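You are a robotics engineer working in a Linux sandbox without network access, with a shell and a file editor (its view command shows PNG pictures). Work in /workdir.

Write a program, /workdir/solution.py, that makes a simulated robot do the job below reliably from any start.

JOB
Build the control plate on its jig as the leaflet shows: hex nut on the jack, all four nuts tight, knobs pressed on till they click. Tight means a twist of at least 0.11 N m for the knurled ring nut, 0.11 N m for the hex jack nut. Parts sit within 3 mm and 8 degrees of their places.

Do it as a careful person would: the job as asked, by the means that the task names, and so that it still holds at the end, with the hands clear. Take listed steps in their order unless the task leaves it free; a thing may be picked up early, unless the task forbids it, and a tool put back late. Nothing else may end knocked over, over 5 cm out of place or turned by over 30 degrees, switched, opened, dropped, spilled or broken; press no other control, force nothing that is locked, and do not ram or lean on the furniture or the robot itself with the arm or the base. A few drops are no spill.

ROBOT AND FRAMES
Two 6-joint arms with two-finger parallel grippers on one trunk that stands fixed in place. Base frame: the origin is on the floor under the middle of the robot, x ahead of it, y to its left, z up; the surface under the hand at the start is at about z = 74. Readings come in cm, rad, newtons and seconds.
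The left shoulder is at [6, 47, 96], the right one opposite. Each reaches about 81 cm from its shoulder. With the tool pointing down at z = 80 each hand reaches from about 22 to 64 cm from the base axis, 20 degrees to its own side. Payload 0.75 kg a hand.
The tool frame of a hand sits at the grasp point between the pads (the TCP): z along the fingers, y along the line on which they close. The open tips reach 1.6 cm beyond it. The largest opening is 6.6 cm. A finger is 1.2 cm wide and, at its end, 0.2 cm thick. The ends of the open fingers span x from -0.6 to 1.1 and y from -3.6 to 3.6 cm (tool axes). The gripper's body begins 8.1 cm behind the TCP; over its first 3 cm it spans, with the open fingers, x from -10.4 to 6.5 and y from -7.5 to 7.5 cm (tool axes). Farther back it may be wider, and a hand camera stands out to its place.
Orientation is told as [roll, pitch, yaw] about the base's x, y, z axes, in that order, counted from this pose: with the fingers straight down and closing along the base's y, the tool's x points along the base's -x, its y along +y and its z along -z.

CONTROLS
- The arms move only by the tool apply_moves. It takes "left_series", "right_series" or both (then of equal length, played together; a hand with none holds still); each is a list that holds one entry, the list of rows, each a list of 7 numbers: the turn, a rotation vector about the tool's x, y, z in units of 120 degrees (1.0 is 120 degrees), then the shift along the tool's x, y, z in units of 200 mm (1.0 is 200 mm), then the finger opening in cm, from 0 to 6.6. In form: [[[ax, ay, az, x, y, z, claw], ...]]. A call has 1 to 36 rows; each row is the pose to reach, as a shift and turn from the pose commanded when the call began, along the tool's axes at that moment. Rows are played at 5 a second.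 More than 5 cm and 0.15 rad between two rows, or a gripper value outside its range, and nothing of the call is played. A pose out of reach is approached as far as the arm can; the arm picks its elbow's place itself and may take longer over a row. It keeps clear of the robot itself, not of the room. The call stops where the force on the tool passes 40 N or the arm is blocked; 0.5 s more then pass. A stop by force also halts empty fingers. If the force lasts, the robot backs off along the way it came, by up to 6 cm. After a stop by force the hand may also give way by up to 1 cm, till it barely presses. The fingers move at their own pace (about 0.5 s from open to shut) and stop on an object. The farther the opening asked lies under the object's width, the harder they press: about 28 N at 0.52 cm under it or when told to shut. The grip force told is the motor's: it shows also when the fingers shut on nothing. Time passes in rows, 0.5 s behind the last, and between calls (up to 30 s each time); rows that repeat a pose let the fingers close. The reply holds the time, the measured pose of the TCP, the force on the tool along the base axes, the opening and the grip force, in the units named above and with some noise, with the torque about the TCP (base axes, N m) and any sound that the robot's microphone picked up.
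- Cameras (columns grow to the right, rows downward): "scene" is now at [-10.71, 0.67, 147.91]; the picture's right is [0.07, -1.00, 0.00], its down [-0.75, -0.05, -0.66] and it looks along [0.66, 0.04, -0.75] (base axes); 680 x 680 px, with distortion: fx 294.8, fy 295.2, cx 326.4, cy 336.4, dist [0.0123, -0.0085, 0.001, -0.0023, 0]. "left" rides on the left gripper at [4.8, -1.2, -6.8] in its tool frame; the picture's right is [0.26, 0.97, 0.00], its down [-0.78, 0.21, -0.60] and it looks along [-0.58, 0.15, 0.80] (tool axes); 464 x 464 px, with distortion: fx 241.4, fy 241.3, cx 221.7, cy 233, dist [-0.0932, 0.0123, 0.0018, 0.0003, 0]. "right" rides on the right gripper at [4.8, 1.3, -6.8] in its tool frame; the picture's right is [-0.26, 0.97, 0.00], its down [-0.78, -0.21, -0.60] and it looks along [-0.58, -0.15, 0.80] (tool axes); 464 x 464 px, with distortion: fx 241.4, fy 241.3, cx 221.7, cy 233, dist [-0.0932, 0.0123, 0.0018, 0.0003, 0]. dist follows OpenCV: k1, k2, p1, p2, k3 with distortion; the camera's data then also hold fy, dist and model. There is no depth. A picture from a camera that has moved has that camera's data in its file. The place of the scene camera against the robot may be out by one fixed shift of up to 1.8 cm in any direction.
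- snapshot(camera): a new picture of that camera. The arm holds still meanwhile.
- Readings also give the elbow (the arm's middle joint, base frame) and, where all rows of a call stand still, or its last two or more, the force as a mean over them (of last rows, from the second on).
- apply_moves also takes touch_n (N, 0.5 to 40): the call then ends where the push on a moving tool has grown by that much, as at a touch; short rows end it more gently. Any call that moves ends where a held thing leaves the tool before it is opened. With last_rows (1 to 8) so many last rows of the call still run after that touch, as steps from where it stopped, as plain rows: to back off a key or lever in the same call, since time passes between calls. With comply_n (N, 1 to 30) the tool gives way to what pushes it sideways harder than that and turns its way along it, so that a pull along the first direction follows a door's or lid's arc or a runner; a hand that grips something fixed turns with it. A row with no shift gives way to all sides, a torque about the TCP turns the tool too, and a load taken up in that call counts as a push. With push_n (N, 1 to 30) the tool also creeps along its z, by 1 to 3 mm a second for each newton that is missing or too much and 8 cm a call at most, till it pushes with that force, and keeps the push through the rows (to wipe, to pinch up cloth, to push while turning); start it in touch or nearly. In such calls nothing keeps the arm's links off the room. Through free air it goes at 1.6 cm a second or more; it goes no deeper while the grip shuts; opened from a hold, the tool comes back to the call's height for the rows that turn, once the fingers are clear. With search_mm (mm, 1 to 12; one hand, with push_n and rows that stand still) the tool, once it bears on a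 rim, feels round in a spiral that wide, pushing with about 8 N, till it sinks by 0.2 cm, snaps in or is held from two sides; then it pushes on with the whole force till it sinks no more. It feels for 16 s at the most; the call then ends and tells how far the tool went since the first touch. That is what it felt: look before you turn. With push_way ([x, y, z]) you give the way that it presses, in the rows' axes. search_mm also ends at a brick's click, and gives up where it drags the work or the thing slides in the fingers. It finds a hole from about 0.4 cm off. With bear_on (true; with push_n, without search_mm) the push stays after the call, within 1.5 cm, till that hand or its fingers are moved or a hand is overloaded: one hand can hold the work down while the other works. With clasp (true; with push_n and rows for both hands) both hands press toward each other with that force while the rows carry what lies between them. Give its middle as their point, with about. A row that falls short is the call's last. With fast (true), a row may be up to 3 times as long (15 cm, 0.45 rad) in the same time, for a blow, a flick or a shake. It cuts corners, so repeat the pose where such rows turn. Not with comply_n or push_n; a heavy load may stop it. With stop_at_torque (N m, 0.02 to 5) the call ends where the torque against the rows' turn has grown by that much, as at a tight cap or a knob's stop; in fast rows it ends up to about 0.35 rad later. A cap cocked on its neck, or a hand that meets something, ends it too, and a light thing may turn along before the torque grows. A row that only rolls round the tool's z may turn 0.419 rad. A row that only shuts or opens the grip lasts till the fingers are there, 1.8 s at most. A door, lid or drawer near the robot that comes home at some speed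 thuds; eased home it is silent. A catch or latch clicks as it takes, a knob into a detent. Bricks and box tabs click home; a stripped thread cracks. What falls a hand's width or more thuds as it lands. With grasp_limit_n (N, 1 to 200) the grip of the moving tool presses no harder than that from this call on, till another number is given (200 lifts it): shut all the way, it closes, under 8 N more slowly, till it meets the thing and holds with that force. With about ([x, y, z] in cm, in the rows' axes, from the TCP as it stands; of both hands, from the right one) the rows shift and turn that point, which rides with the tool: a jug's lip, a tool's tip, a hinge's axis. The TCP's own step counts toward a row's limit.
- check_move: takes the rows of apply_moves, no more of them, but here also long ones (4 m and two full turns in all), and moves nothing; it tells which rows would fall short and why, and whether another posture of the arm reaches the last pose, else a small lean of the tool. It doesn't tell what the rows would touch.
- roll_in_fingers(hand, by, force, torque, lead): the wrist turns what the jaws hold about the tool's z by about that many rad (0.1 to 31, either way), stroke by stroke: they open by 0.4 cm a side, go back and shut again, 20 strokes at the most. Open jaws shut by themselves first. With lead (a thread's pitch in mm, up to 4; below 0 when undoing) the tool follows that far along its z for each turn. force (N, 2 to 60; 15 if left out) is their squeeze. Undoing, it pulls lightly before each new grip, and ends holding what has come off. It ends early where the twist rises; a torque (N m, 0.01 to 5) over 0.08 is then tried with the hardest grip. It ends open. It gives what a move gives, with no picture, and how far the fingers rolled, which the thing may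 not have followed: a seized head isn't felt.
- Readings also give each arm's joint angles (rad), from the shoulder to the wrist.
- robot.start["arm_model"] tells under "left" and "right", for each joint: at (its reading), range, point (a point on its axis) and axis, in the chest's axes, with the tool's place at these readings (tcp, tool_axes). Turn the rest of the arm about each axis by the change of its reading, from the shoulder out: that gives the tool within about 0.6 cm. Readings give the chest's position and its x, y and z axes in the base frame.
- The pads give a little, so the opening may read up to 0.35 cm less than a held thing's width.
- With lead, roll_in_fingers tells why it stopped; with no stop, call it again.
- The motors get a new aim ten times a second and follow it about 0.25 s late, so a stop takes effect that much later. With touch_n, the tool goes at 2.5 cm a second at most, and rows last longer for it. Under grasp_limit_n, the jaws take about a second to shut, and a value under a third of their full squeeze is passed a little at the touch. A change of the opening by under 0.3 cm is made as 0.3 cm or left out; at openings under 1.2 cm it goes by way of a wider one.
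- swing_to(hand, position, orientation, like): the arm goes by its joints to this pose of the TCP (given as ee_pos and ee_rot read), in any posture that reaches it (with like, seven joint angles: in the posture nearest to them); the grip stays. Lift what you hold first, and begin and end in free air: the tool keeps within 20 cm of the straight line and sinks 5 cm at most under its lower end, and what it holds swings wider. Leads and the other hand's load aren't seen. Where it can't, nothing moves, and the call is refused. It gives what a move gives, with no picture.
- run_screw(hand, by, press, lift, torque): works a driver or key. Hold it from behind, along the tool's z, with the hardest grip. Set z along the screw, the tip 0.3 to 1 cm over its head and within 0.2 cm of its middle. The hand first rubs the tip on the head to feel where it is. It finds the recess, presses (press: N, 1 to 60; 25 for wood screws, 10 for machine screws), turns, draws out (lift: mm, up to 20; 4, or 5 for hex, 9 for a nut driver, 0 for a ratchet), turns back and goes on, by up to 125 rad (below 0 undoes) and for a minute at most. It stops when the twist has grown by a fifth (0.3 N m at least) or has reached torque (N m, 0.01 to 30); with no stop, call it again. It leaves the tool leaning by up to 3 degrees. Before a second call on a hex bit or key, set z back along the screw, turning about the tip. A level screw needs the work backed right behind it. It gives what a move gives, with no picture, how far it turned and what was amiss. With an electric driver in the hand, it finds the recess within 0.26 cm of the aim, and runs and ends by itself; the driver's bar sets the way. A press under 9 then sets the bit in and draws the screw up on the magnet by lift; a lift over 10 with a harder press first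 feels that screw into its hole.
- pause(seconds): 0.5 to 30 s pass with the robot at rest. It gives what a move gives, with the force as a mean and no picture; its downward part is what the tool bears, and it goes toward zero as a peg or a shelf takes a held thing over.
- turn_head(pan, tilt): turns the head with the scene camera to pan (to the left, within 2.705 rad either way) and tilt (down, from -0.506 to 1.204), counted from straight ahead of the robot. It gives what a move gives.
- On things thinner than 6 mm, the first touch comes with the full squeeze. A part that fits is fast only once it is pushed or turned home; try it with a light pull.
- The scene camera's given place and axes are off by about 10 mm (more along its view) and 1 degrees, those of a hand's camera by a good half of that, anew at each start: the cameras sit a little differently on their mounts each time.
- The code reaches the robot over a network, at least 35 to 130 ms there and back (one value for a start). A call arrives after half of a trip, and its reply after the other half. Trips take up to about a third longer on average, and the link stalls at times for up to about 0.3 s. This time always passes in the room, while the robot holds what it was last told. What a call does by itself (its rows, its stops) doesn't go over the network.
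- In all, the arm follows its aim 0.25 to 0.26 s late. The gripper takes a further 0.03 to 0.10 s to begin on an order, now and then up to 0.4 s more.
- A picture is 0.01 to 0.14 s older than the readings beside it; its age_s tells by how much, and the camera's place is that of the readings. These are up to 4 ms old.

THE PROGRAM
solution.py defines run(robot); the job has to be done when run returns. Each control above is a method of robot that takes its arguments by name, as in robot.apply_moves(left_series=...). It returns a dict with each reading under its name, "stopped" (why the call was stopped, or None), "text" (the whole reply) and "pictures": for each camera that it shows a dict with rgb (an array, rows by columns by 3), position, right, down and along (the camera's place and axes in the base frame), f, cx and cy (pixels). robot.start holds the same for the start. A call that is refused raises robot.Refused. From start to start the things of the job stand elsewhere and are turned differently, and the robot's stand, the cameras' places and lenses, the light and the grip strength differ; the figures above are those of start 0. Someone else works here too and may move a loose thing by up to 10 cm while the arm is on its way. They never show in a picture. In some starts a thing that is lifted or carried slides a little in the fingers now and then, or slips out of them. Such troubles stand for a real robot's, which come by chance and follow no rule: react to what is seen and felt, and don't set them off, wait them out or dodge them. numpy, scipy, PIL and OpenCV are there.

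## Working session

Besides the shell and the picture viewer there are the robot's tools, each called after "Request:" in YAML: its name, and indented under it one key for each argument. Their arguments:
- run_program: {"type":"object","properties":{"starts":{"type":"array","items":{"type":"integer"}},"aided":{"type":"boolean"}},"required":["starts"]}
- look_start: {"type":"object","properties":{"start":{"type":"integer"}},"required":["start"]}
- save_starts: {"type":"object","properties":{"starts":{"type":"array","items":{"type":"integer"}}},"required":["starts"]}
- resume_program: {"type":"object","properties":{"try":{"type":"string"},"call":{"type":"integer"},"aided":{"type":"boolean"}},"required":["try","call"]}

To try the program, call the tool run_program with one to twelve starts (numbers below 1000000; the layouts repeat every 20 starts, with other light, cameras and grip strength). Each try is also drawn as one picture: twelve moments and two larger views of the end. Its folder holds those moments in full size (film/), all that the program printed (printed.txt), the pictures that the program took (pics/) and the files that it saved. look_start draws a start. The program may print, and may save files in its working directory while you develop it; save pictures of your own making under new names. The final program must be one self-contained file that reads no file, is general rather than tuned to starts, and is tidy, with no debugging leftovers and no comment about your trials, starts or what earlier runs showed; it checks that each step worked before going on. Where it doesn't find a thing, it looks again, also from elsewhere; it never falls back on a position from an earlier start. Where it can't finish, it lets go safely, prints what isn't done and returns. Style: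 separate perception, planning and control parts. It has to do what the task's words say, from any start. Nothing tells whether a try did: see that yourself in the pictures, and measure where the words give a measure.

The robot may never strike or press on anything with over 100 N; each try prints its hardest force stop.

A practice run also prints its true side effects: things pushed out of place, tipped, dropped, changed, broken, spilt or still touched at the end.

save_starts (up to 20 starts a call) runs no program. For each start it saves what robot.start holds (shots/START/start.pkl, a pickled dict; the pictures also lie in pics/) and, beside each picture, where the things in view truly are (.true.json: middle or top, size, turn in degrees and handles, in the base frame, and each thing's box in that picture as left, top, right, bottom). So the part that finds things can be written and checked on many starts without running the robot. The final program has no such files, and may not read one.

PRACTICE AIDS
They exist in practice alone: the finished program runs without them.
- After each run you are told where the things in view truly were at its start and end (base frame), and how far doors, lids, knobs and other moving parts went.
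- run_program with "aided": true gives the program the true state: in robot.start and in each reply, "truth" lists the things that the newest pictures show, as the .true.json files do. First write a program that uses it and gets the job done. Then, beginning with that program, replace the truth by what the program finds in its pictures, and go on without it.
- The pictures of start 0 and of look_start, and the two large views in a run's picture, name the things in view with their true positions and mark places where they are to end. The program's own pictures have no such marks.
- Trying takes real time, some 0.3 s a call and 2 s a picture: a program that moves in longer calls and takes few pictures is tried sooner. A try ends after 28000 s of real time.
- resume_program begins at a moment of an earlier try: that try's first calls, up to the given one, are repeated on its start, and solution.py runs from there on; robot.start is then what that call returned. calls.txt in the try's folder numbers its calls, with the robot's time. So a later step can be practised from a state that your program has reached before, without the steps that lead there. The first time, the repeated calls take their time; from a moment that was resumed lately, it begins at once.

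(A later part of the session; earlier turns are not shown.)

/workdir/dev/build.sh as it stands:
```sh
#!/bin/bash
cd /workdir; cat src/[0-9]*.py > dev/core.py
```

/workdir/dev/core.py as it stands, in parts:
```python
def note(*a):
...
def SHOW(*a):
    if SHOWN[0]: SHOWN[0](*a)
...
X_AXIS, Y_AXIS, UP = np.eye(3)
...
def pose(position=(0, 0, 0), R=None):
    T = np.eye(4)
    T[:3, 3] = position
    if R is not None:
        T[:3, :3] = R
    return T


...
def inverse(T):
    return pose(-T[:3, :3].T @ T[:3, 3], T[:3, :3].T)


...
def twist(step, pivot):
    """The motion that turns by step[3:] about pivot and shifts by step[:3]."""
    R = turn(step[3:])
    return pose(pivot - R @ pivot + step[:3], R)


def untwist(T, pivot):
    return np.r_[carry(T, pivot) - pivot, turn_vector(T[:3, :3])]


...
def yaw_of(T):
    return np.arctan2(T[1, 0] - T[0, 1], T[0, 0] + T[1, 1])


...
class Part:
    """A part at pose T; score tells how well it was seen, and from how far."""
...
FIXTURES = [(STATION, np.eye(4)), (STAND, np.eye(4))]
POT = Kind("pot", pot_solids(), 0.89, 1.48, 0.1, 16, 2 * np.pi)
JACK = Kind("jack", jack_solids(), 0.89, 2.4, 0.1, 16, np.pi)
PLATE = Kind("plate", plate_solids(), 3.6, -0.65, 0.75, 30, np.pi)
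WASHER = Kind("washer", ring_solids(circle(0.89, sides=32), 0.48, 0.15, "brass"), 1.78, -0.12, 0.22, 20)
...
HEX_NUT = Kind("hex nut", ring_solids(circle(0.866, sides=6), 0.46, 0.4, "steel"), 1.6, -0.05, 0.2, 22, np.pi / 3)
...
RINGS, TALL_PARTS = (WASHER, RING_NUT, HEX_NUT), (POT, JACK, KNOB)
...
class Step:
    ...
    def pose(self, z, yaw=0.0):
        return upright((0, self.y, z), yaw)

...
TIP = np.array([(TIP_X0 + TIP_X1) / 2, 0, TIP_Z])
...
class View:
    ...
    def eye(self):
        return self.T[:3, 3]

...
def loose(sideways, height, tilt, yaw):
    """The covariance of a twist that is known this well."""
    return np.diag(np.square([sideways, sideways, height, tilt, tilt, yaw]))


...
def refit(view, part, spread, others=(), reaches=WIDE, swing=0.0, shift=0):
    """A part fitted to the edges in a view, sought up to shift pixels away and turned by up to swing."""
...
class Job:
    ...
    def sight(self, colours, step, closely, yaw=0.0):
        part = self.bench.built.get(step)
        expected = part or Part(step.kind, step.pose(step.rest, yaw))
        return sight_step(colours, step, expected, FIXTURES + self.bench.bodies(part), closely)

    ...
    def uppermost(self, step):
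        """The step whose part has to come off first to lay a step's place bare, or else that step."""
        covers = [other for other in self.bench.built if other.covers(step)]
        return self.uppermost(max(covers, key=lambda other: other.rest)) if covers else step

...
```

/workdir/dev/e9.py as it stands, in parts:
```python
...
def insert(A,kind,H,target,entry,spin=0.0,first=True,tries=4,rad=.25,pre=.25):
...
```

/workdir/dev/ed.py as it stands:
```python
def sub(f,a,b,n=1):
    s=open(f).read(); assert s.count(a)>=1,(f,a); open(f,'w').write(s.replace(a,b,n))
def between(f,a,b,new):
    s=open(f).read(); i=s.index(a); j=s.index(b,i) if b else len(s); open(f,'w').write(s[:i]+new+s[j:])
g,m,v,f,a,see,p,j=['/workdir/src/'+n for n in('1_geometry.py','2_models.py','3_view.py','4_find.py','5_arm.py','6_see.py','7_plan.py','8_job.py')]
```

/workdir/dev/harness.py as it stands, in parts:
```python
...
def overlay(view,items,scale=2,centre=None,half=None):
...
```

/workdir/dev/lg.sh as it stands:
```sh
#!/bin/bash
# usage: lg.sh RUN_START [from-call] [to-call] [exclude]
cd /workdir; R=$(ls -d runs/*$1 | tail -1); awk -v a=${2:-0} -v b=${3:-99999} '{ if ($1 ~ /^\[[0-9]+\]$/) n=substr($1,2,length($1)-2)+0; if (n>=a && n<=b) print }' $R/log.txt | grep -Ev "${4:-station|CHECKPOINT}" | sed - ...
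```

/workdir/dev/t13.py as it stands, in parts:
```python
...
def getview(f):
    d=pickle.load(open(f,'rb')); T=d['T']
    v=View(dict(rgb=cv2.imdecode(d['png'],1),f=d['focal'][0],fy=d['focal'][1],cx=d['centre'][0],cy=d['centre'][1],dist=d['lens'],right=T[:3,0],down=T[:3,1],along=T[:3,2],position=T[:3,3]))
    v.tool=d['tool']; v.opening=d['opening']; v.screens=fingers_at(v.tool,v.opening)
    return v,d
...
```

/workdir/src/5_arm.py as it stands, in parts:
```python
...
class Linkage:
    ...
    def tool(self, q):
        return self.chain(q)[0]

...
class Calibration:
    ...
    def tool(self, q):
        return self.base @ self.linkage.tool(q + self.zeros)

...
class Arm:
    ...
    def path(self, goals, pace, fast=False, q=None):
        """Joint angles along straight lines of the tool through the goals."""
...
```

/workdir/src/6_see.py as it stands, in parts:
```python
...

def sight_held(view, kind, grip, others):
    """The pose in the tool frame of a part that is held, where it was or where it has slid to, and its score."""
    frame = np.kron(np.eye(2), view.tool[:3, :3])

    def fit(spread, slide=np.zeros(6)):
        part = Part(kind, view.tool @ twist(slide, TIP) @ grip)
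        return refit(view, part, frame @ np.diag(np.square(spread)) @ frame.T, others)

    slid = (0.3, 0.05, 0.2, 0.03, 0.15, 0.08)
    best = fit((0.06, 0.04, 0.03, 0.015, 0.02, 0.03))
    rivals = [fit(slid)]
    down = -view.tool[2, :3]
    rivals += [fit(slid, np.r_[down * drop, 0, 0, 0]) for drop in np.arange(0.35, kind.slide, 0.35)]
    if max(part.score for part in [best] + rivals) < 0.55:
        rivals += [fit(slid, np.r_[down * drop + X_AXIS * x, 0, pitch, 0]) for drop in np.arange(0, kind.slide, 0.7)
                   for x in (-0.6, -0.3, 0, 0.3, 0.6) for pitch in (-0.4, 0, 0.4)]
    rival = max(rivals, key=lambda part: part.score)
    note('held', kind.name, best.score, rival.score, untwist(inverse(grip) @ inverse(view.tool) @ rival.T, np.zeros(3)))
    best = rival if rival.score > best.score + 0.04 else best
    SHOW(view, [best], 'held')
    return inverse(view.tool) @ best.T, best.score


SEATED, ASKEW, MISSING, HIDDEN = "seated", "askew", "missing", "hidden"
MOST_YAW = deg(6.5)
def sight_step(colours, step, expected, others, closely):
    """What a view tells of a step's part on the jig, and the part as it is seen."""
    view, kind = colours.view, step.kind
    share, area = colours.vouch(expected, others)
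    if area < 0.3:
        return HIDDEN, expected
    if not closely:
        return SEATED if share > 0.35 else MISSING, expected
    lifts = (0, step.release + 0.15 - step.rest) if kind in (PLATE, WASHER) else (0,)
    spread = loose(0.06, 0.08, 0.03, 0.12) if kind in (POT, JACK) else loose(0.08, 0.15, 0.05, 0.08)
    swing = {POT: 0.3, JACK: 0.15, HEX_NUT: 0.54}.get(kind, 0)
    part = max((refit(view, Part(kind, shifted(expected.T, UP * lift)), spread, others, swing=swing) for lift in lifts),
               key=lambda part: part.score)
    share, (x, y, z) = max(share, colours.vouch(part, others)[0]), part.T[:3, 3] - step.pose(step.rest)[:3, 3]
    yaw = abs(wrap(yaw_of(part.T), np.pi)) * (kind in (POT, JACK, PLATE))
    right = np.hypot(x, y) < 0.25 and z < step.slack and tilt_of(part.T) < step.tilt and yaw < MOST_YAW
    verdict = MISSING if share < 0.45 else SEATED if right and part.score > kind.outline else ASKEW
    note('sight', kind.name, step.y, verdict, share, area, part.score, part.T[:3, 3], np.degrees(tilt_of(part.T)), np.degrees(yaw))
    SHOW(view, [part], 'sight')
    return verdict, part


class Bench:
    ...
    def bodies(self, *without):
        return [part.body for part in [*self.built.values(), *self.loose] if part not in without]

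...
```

```bash
cd /workdir; W=190 bash dev/lg.sh 035_start150 395 470 'station|CHECKPOINT' | head -80; cat dev/t28.py
```

```text
[396] held ring nut 0.621 0.542 [0.015 0.113 -0.159 0.319 -0.067 -0.028]
[401] glide 5 [0.067 0.042 0.027]
[404] sink 3 0.479 [-0.027 -0.039 -0.113] [-3.9 -7.8 4.9]
[408] put ring nut 0.670 [-9.948 -9.466 -0. ]
[408] TASK fetch ring nut 2.100 t 553.000 cpu 54 real 635
[408] plan ring nut 0.032 left [-9.948 -9.466 -0. ] 0.009 True True [0. 2.1 3.95]
[412] found [-9.948 -9.466 0. ] [('ring nut', [-10.0, -9.4, -0.0], 0, 0, 0.84)]
[412] plan ring nut 0.032 left [-9.966 -9.431 -0. ] 0.008 True True [0. 2.1 3.95]
[414] seen ring nut 0.705 [0.012 -0.037 0.001 -0. -0. 0.001]
[417] glide 2 [-0.041 0.1 0.006]
[420] sink 3 0.423 [0.022 0.012 -0.328] [1.7 0.2 11.4]
[421] grip [-0.041 0.1 0.028] 1.570 32.600 [-10.272 -9.785 0.007]
[422] held ring nut 0.617 0.593 [0.008 -0.016 -0.004 -0.219 -0.197 0.029]
[425] held ring nut 0.698 0.702 [0.022 0.013 -0.005 -0.022 -0.004 -0.002]
[430] glide 5 [0.021 -0.012 0.113]
[434] sink 4 0.101 [0.024 -0.102 0.066] [-7.4 6.9 2.1]
[438] sight ring nut 2.100 seated 0.916 1.697 0.761 [0.037 2.099 3.866] 5.967 0.000
[438] DOUBT washer 6.300
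[440] sight washer 6.300 missing 0.159 1.532 0.362 [0.117 6.416 3.931] 0.220 0.000
[442] sight washer 6.300 missing 0.192 1.498 0.299 [0.061 6.266 3.93 ] 0.730 0.000
[442] INSPECTED washer 6.300 missing
[444] found [0. 6.3 0. ] []
[446] found [0. 6.3 0. ] []
[449] found [0. 6.3 0. ] []
[449] TASK fetch washer 6.300 t 608.000 cpu 58 real 687
[453] found [0. -18. 0.] [('ring nut', [1.8, -21.5, 1.6], 1, 0, 0.55)]
[455] found [8. -18. 0.] [('ring nut', [1.8, -21.5, 1.6], 0, 0, 0.72), ('hex nut', [10.6, -21.5, 1.6], 0, 0, 0.69), ('ring nut', [6.2, -21.5, 1.6], -2, 0, 0.57)]
[459] found [-9. 22. 0.] []
[461] found [9. 24. 0.] []
[463] found [12. 8. 0.] []
[465] found [-9. 6. 0.] []
[467] found [-9. -10. 0.] []
[469] found [10. -8. 0.] []
import sys; sys.path.insert(0,'/workdir/dev')
from t13 import *
# held-part refits
core.SHOWN[0]=None
for run,n0,n1 in (('034_start129',142,145),):
    v0,d0=getview(f'/workdir/runs/{run}/v{n0:04d}_held.pkl'); v,d=getview(f'/workdir/runs/{run}/v{n1:04d}_held.pkl')
    kind=KINDS[d0['parts'][0][0]]; grip=inverse(v0.tool)@d0['parts'][0][1]
    t=time.process_time()
    g,s=sight_held(v,kind,grip,FIXTURES+[(KINDS[k].shape,T) for k,T in d['bodies']]); print(s,time.process_time()-t, v.opening)
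    cv2.imwrite('/tmp/m.png',overlay(v,[(kind.shape,v.tool@g,(0,255,0))],3,carry(v.tool@g,UP),110))
t=time.process_time(); sight_held(v0,kind,grip,FIXTURES); print(time.process_time()-t)
tb,dr=grasps(POT); print(dr[::3,0].round(2), [ (inverse(tb[i,0])[:3,:3]@[-1,0,0]).round(1)[0] for i in range(0,36,3)])
```

```bash
cd /workdir; cat > /tmp/e1.py <<'EOF'
import sys; sys.path.insert(0,'/workdir/dev')
from ed import *
between(see,'def sight_held','SEATED, ASKEW','''def sight_held(view, kind, grip, others):
    """The pose in the tool frame of a part that is held, where it was or where it has slid to, and its score."""
    frame, down = np.kron(np.eye(2), view.tool[:3, :3]), -view.tool[2, :3]

    def fit(handicap, spread, drop=0.0, x=0.0, pitch=0.0):
        part = Part(kind, view.tool @ twist(np.r_[down * drop + X_AXIS * x, 0, pitch, 0], TIP) @ grip)
        part = refit(view, part, frame @ np.diag(np.square(spread)) @ frame.T, others)
        return part.score - handicap, part

    slid, swung = (0.08, 0.05, 0.2, 0.02, 0.03, 0.08), (0.3, 0.05, 0.2, 0.03, 0.15, 0.08)
    drops, doubt = np.arange(0, kind.slide, 0.35), 0.09 if kind in TALL_PARTS else 0.04
    fits = [fit(0, (0.06, 0.04, 0.03, 0.015, 0.02, 0.03))]
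    fits += [fit(handicap, spread, drop) for handicap, spread in ((0.03, slid), (doubt, swung)) for drop in drops]
    if max(part.score for _, part in fits) < 0.55:
        fits += [fit(doubt, swung, *guess)
                 for guess in itertools.product(drops[::2], (-0.6, -0.3, 0, 0.3, 0.6), (-0.4, 0, 0.4))]
    _, best = max(fits, key=lambda fit: fit[0])
    note('held', kind.name, fits[0][1].score, best.score, untwist(inverse(grip) @ inverse(view.tool) @ best.T, np.zeros(3)))
    SHOW(view, [best], 'held')
    return inverse(view.tool) @ best.T, best.score


''')
between(see,'    lifts = (0, step.release','    share, (x, y, z)','''    lifts = (0, step.release + 0.15 - step.rest) if kind in (PLATE, WASHER) else (0,)
    starts = [step.pose(step.rest + lift, yaw_of(expected.T) * (kind is HEX_NUT)) for lift in lifts]
    starts += [expected.T] * (not np.allclose(expected.T, starts[0]))
    spread = loose(0.06, 0.08, 0.03, 0.12) if kind in (POT, JACK) else loose(0.08, 0.15, 0.05, 0.08)
    swing = {POT: 0.3, JACK: 0.15, HEX_NUT: 0.54}.get(kind, 0)
    part = max((refit(view, Part(kind, T), spread, others, swing=swing) for T in starts), key=lambda part: part.score)
''')
sub(j,'''        return sight_step(colours, step, expected, FIXTURES + self.bench.bodies(part), closely)''','''        under_a_nut = step.kind is WASHER and self.uppermost(step) is not step
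        return sight_step(colours, step, expected, FIXTURES + self.bench.bodies(part), closely and not under_a_nut)''')
EOF
python3 /tmp/e1.py; bash dev/build.sh; ls runs/035_start147/v05* runs/035_start150/v04[3-6]* runs/034_start132/v0[34]*; W=170 bash dev/lg.sh 035_start147 500 570 'station|CHECKPOINT|glide|sink|stroke|regrip'
```

```text
runs/034_start132/v0301_found.pkl
runs/034_start132/v0303_found.pkl
runs/034_start132/v0305_found.pkl
runs/034_start132/v0307_found.pkl
runs/034_start132/v0309_found.pkl
runs/034_start132/v0311_found.pkl
runs/034_start132/v0313_found.pkl
runs/034_start132/v0315_seen.pkl
runs/034_start132/v0324_held.pkl
runs/034_start132/v0327_held.pkl
runs/034_start132/v0338_sight.pkl
runs/034_start132/v0340_found.pkl
runs/034_start132/v0342_seen.pkl
runs/034_start132/v0351_held.pkl
runs/034_start132/v0354_held.pkl
runs/034_start132/v0366_sight.pkl
runs/034_start132/v0389_nut.pkl
runs/034_start132/v0406_nut.pkl
runs/034_start132/v0424_nut.pkl
runs/034_start132/v0441_nut.pkl
runs/034_start132/v0447_nut.pkl
runs/034_start132/v0458_sight.pkl
runs/034_start132/v0460_sight.pkl
runs/034_start132/v0462_found.pkl
runs/034_start132/v0464_found.pkl
runs/034_start132/v0467_found.pkl
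runs/034_start132/v0471_found.pkl
runs/034_start132/v0473_found.pkl
runs/034_start132/v0477_found.pkl
runs/034_start132/v0479_found.pkl
runs/034_start132/v0481_found.pkl
runs/034_start132/v0483_found.pkl
runs/034_start132/v0487_found.pkl
runs/034_start132/v0489_found.pkl
runs/034_start132/v0491_found.pkl
runs/034_start132/v0493_found.pkl
runs/034_start132/v0497_found.pkl
runs/034_start132/v0499_found.pkl
runs/035_start147/v0503_found.pkl
runs/035_start147/v0505_seen.pkl
runs/035_start147/v0510_held.pkl
runs/035_start147/v0513_held.pkl
runs/035_start147/v0529_sight.pkl
runs/035_start147/v0531_sight.pkl
runs/035_start147/v0533_sight.pkl
runs/035_start147/v0535_found.pkl
runs/035_start147/v0537_found.pkl
runs/035_start147/v0540_found.pkl
runs/035_start147/v0542_found.pkl
runs/035_start147/v0544_found.pkl
runs/035_start147/v0548_found.pkl
runs/035_start147/v0550_found.pkl
runs/035_start147/v0552_found.pkl
runs/035_start147/v0554_found.pkl
runs/035_start147/v0558_found.pkl
runs/035_start147/v0560_found.pkl
runs/035_start147/v0562_found.pkl
runs/035_start147/v0564_found.pkl
runs/035_start147/v0568_found.pkl
runs/035_start147/v0570_found.pkl
runs/035_start147/v0572_found.pkl
runs/035_start147/v0574_found.pkl
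runs/035_start147/v0578_found.pkl
runs/035_start147/v0580_found.pkl
runs/035_start147/v0582_found.pkl
runs/035_start147/v0584_found.pkl
runs/035_start147/v0586_found.pkl
runs/035_start147/v0590_found.pkl
runs/035_start147/v0592_found.pkl
runs/035_start147/v0594_found.pkl
runs/035_start147/v0596_found.pkl
runs/035_start150/v0438_sight.pkl
runs/035_start150/v0440_sight.pkl
runs/035_start150/v0442_sight.pkl
runs/035_start150/v0444_found.pkl
runs/035_start150/v0446_found.pkl
runs/035_start150/v0449_found.pkl
runs/035_start150/v0453_found.pkl
runs/035_start150/v0455_found.pkl
runs/035_start150/v0459_found.pkl
runs/035_start150/v0461_found.pkl
runs/035_start150/v0463_found.pkl
runs/035_start150/v0465_found.pkl
runs/035_start150/v0467_found.pkl
runs/035_start150/v0469_found.pkl
[503] found [6.216 -21.501 0. ] [('hex nut', [10.6, -21.5, 1.6], 0, 0, 0.7), ('ring nut', [6.2, -21.5, 1.6], 0, 0, 0.64)]
[503] plan ring nut 0.211 right [6.204 -21.511 1.6 ] 9.003 False True [0. -2.1 3.95]
[505] seen ring nut 0.716 [0.022 0.025 0. -0. -0. -0. ]
[509] grip [-0.001 -0.011 -0.055] 1.560 27.200 [6.395 -21.331 1.663]
[510] held ring nut 0.719 0.716 [-0.044 -0.037 0.027 -0.009 0.011 -0. ]
[513] held ring nut 0.694 0.700 [-0.016 -0.011 0.014 -0.013 0.013 0.002]
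[522] wiggled [-0.189 -0.168 0.224]
[529] sight ring nut -2.100 seated 0.952 1.606 0.705 [-0.004 -2.096 3.86 ] 0.448 0.000
[529] DOUBT washer -6.300
[531] sight washer -6.300 missing 0.000 1.542 0.114 [0.134 -6.341 3.876] 0.681 0.000
[533] sight washer -6.300 missing 0.000 1.429 0.252 [0.022 -6.32 3.567] 1.366 0.000
[533] INSPECTED washer -6.300 missing
[535] found [0. -6.3 0. ] []
[537] found [0. -6.3 0. ] []
[540] found [0. -6.3 0. ] []
[540] TASK fetch washer -6.300 t 777.100 cpu 62 real 997
[542] found [0. -18. 0.] [('ring nut', [-2.6, -21.5, 1.6], 0, 0, 0.77)]
[544] found [8. -18. 0.] [('hex nut', [10.6, -21.5, 1.6], 1, 0, 0.7)]
[548] found [-9. 22. 0.] []
[550] found [9. 24. 0.] []
[552] found [12. 8. 0.] []
[554] found [-9. 6. 0.] []
[558] found [-9. -10. 0.] []
[560] found [10. -8. 0.] []
[562] found [0. -18. 0.] [('ring nut', [-2.5, -21.5, 1.6], 0, 0, 0.76), ('hex nut', [10.7, -21.5, 1.6], 0, 0, 0.71)]
[564] found [8. -18. 0.] [('ring nut', [-2.6, -21.5, 1.6], 0, 0, 0.73), ('hex nut', [10.6, -21.5, 1.6], 0, 0, 0.93)]
[568] found [-9. 22. 0.] []
[570] found [9. 24. 0.] []
```

```bash
cd /workdir; cat > dev/t30.py <<'EOF'
import sys; sys.path.insert(0,'/workdir/dev')
from t13 import *
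CASES={'147':(['035_start147/v0535_found','035_start147/v0537_found','035_start147/v0540_found'],(3.7,-7.2,0.6)),
'150':(['035_start150/v0444_found','035_start150/v0446_found','035_start150/v0449_found'],(0.6,5.9,4.1)),
'150b':(['035_start150/v0438_sight','035_start150/v0440_sight','035_start150/v0442_sight'],(0.6,5.9,4.1)),
'132':(['034_start132/v0462_found','034_start132/v0464_found','034_start132/v0467_found'],None)}
if __name__=='__main__':
  rows=[]
  for k,(fs,c) in CASES.items():
    ims=[]
    for f in fs:
        v,d=getview(f'/workdir/runs/{f}.pkl')
        im=overlay(v,[],3,c or (0,-4,3),60 if c else 200); ims.append(cv2.resize(im,(400,400),interpolation=cv2.INTER_AREA))
    rows.append(np.hstack(ims))
  cv2.imwrite('/tmp/m.png',np.vstack(rows))
EOF
python3 dev/t30.py
```

```text
(no output)
```

View /tmp/m.png

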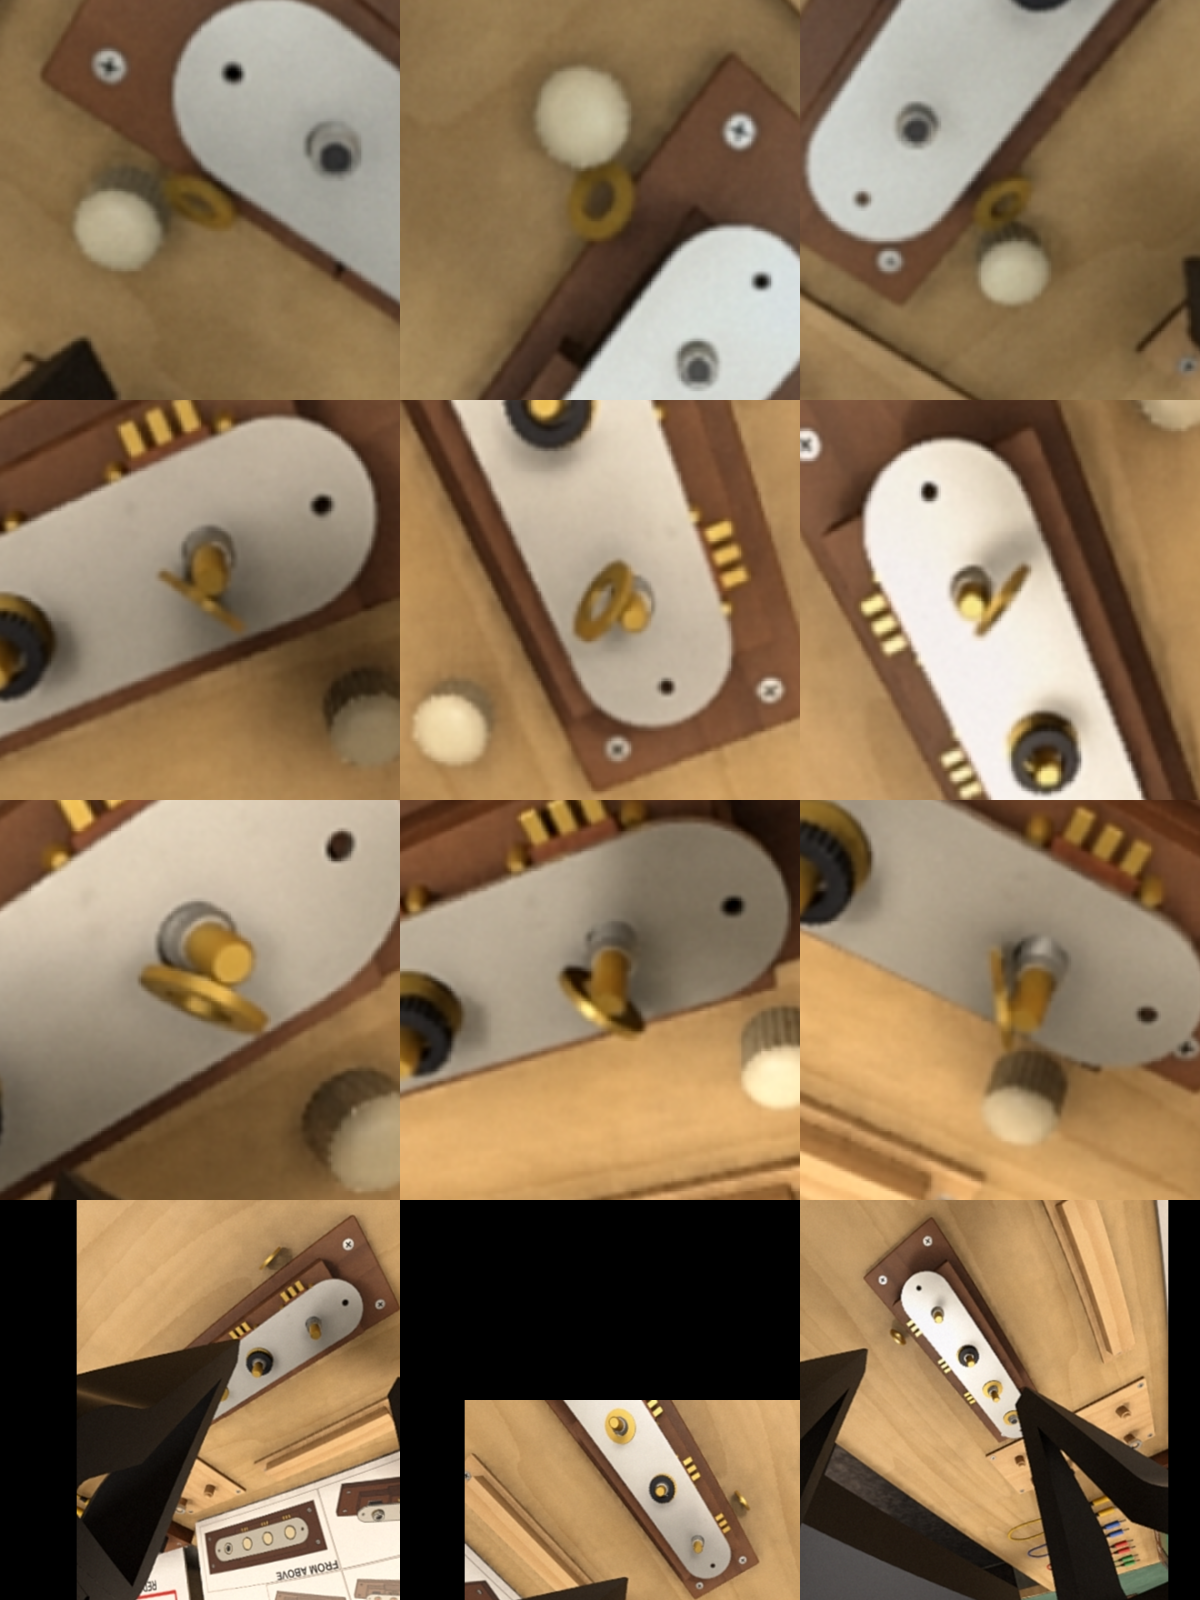

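```bash
cd /workdir; W=190 bash dev/lg.sh 035_start144 170 420 'station|CHECKPOINT|sight pot|sight jack' | head -120
```

```text
[171] held pot 0.629 0.644 [0.023 -0.02 -0.056 -0.002 -0.011 -0.072]
[173] held pot 0.639 0.643 [-0.001 -0.016 -0.024 -0.006 0.001 -0.011]
[182] glide 8 [0.011 0.135 -0.152]
[187] sink 5 0.473 [0.005 -0.013 -0.099] [-4. 10.5 5.5]
[191] put pot 0.588 [-14.975 10.43 0.001]
[191] TASK fetch pot -2.100 t 306.400 cpu 38 real 338
[191] plan pot 0.001 right [-14.975 10.43 0.001] 0.049 False True [0. -2.1 1.8]
[195] found [-14.974 10.429 0. ] [('pot', [-15.0, 10.4, 0.0], 80, 0, 0.65)]
[195] plan pot 0.001 right [-14.985 10.437 0. ] 0.007 False True [0. -2.1 1.8]
[197] seen pot 0.622 [-0.003 -0.013 0.001 -0. -0. -0.002]
[202] glide 4 [-0.07 -0.053 0.132]
[203] grip [-0.07 -0.053 0.132] 0.730 30.700 [-14.918 10.497 1.339]
[204] held pot 0.660 0.662 [0.051 -0.003 0.107 -0.006 -0.037 0.001]
[207] held pot 0.738 0.756 [0.022 0.007 0.145 -0.003 -0.044 0.003]
[211] glide 3 [-0.055 -0.006 -0.093]
[215] sink 4 0.223 [-0.001 0.017 -0.046] [-4.8 -3.2 4.8]
[219] TASK fetch jack -6.300 t 347.900 cpu 40 real 375
[219] plan jack 1.516 left [-4.052 16.157 -0.002] 0.015 False False [-15. 10.5 0. ]
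[223] found [-4.052 16.157 0. ] [('jack', [-4.1, 16.2, -0.0], 91, 0, 0.62)]
[223] plan jack 1.513 left [-4.082 16.209 -0.001] 0.032 False False [-15. 10.5 0. ]
[225] seen jack 0.582 [-0.013 -0.026 -0.001 0. -0.001 0.038]
[229] glide 3 [0.051 -0.011 0.035]
[230] grip [0.051 -0.011 0.035] 0.730 30.400 [-4.194 16.152 2.365]
[231] held jack 0.638 0.642 [-0.022 0.019 0.04 -0.008 0.003 0. ]
[234] held jack 0.658 0.661 [0.021 0.002 -0.012 0.009 -0.004 0.007]
[237] glide 3 [0.036 -0.004 0.13 ]
[238] sink 1 0 [-0.064 0.03 0.04 ] [-3.4 5.3 4.6]
[242] put jack 0.658 [-14.839 10.46 -0. ]
[242] TASK fetch jack -6.300 t 384.600 cpu 42 real 406
[242] plan jack 0.000 right [-14.839 10.46 -0. ] 0.023 False True [0. -6.3 0.78]
[246] found [-14.839 10.461 0. ] [('jack', [-14.8, 10.4, 0.0], 19, 0, 0.75)]
[246] plan jack 0.000 right [-14.799 10.407 0.001] 0.032 False True [0. -6.3 0.78]
[248] seen jack 0.690 [-0.001 0.004 -0.001 0.001 -0. 0.007]
[252] glide 3 [0.013 0.052 0.104]
[253] grip [0.013 0.052 0.104] 0.720 30.000 [-14.783 10.497 2.304]
[254] held jack 0.704 0.706 [0.005 -0.021 0.074 -0.002 -0.012 0.009]
[257] held jack 0.594 0.623 [-0.327 -0.06 -0.054 -0.028 0.134 0.003]
[264] glide 7 [-0.09 0.002 0.198]
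[266] sink 2 0.637 [-0.112 -0.045 -0.848] [-9.9 -6.7 10.2]
[267] wiggled [0.047 -0.051 0.112]
[270] sink 3 0.250 [-0.051 -0.014 -0.05 ] [8.4 5. 9.5]
[274] TASK fetch plate 0 t 435.900 cpu 44 real 454
[278] plan plate 1.925 right [12. -0.034 1.691] 25.619 False True [0. 0. 3.4]
[280] plate 0.400 0.922 0.745 [12.015 -0.013 1.704] [0.128 -1.014 0.079] 1.700
[280] plate 1.900 0.912 0.745 [12.015 -0.013 1.703] [0.123 -1.022 0.077] 1.700
[280] plate 4 0.778 0.745 [12.015 -0.012 1.704] [0.095 -1.017 0.062] 1.700
[280] found [11.998 -0.034 0. ] [('plate', [12.0, -0.0, 1.7], 0, 1, 0.75)]
[280] plan plate 1.941 right [12.015 -0.012 1.704] 25.560 False True [0. 0. 3.4]
[282] seen plate 0.898 [0.009 0.029 0.013 -0.002 0. -0.001]
[286] glide 3 [0.03 -0.058 -0.06 ]
[287] grip [0.03 -0.058 -0.06 ] 3.480 30.000 [11.987 -6.023 1.157]
[288] held plate 0.926 0.933 [-0.033 0.016 -0.024 0.002 0.024 -0.009]
[290] TEXT right stopped in row 4 (right hand): the held thing left the tool; the commanded pose is now the measured one ["right joints allow a turn about the tool's z of: [1.222, -4.887]", 
[290] TROUBLE the arm was stopped
[296] plate 0.400 0.878 0.771 [12.328 -0.417 1.687] [0.071 -0.747 1.364] 1.700
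[296] plate 1.900 0.863 0.771 [12.329 -0.416 1.685] [0.081 -0.781 1.364] 1.700
[296] plate 4 0.730 0.772 [12.33 -0.416 1.684] [0.08 -0.794 1.362] 1.700
[296] found [12.035 -6.02 0. ] [('plate', [12.3, -0.4, 1.7], 1, 1, 0.77)]
[296] TASK fetch plate 0 t 467.100 cpu 48 real 483
[300] plan plate 2.429 right [12.33 -0.416 1.684] 21.841 False True [0. 0. 3.4]
[302] plate 0.400 0.931 0.743 [12.334 -0.41 1.701] [0.143 -0.714 1.345] 1.700
[302] plate 1.900 0.927 0.743 [12.336 -0.41 1.698] [0.174 -0.733 1.362] 1.700
[302] plate 4 0.786 0.743 [12.334 -0.411 1.7 ] [0.17 -0.725 1.363] 1.700
[302] found [12.328 -0.416 0. ] [('plate', [12.3, -0.4, 1.7], 1, 1, 0.74)]
[302] plan plate 2.440 right [12.334 -0.41 1.701] 21.870 False True [0. 0. 3.4]
[304] seen plate 0.803 [0.046 0.04 0.034 -0.003 0. -0.003]
[311] glide 6 [-0.004 0.064 0.092]
[312] grip [-0.004 0.064 0.092] 3.310 30.000 [12.004 -5.312 0.759]
[313] held plate 0.066 0.121 [0.153 0.136 -2.777 -0.469 0.006 -0.036]
[315] TROUBLE the plate has left the fingers
[319] sight plate 0 missing 0.035 42.381 0.319 [-0.011 0.172 3.511] 9.278 3.076
[321] sight plate 0 missing 0.015 43.835 0.406 [0.048 -0.326 3.693] 9.885 3.133
[321] INSPECTED plate 0 missing
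[323] plate 0.400 0.950 0.912 [-5.154 -2.638 0.452] [-0.389 -11.427 3.194] 0.436
[323] plate 1.900 0.891 0.912 [-5.154 -2.638 0.451] [-0.388 -11.425 3.194] 0.436
[323] plate 4 0.738 0.912 [-5.154 -2.638 0.45 ] [-0.388 -11.415 3.194] 0.436
[323] found [-0.226 -5.35 0. ] [('plate', [-5.2, -2.6, 0.5], 3, 11, 0.91)]
[323] TASK fetch plate 0 t 510.600 cpu 52 real 526
[327] plan plate inf left [-5.154 -2.638 0.45 ] 11.421 False True [0. 0. 3.4]
[329] plate 0.400 0.936 0.909 [-5.177 -2.652 0.474] [-0.354 -11.693 3.114] 0.433
[329] plate 1.900 0.881 0.909 [-5.177 -2.652 0.474] [-0.354 -11.647 3.114] 0.433
[329] plate 4 0.773 0.910 [-5.176 -2.653 0.472] [-0.349 -11.551 3.112] 0.433
[329] found [-5.174 -2.638 0. ] [('plate', [-5.2, -2.7, 0.5], 3, 12, 0.91)]
[329] plan plate inf left [-5.176 -2.653 0.472] 11.554 False True [0. 0. 3.4]
[329] TROUBLE the plate cannot be taken
[334] sight plate 0 missing 0.040 41.365 0.306 [-0.015 0.088 3.442] 6.842 1.787
[336] sight plate 0 missing 0.017 43.999 0.373 [-0.05 -0.007 3.974] 6.786 0.985
[336] INSPECTED plate 0 missing
[336] TASK fetch plate 0 t 530.100 cpu 55 real 542
[340] plan plate inf left [-5.176 -2.653 0.472] 11.554 False True [0. 0. 3.4]
[342] plate 0.400 0.929 0.890 [-5.173 -2.636 0.517] [-0.457 -11.768 3.084] 0.431
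[342] plate 1.900 0.878 0.890 [-5.173 -2.637 0.518] [-0.457 -11.743 3.081] 0.431
[342] plate 4 0.764 0.891 [-5.173 -2.636 0.518] [-0.462 -11.672 3.082] 0.431
[342] found [-5.197 -2.653 0. ] [('plate', [-5.2, -2.6, 0.5], 3, 12, 0.89)]
[342] plan plate inf left [-5.173 -2.636 0.518] 11.680 False True [0. 0. 3.4]
[342] TROUBLE the plate cannot be taken
[347] sight plate 0 missing 0.042 43.292 0.328 [-0.044 0.181 3.597] 11.188 4.784
[349] sight plate 0 missing 0.019 44.752 0.427 [-0.031 -0.215 3.771] 11.312 2.669
[349] INSPECTED plate 0 missing
[349] TASK fetch plate 0 t 549.200 cpu 58 real 558
[353] plan plate inf left [-5.173 -2.636 0.518] 11.680 False True [0. 0. 3.4]
[355] plate 0.400 0.934 0.904 [-5.162 -2.641 0.48 ] [-0.345 -11.903 3.132] 0.435
[355] plate 1.900 0.881 0.903 [-5.162 -2.641 0.48 ] [-0.348 -11.825 3.133] 0.435
[355] plate 4 0.771 0.904 [-5.161 -2.643 0.484] [-0.243 -13.622 3.136] 0.433
[355] found [-5.193 -2.636 0. ] [('plate', [-5.2, -2.6, 0.5], 3, 12, 0.9)]
[355] plan plate inf left [-5.162 -2.641 0.48 ] 11.907 False True [0. 0. 3.4]
[355] TROUBLE the plate cannot be taken
[360] sight plate 0 missing 0.033 42.184 0.315 [0.045 0.046 3.108] 4.040 2.624
[362] sight plate 0 missing 0.015 44.361 0.400 [-0.065 -0.004 3.981] 5.926 0.895
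[362] INSPECTED plate 0 missing
[362] TASK fetch plate 0 t 568.200 cpu 60 real 573
[366] plan plate inf left [-5.162 -2.641 0.48 ] 11.907 False True [0. 0. 3.4]
[368] plate 0.400 0.931 0.912 [-5.161 -2.648 0.465] [-0.439 -11.538 3.138] 0.435
[368] plate 1.900 0.882 0.912 [-5.161 -2.648 0.465] [-0.44 -11.432 3.139] 0.435
[368] plate 4 0.764 0.909 [-5.16 -2.65 0.471] [-0.323 -13.236 3.155] 0.433
[368] found [-5.183 -2.641 0. ] [('plate', [-5.2, -2.6, 0.5], 3, 12, 0.91)]
[368] plan plate inf left [-5.161 -2.648 0.465] 11.545 False True [0. 0. 3.4]
[368] TROUBLE the plate cannot be taken
[373] sight plate 0 missing 0.039 41.518 0.314 [0.028 0.035 3.141] 1.522 0.961
[375] sight plate 0 missing 0.017 44.168 0.389 [-0.065 -0.039 3.976] 6.522 1.756
```

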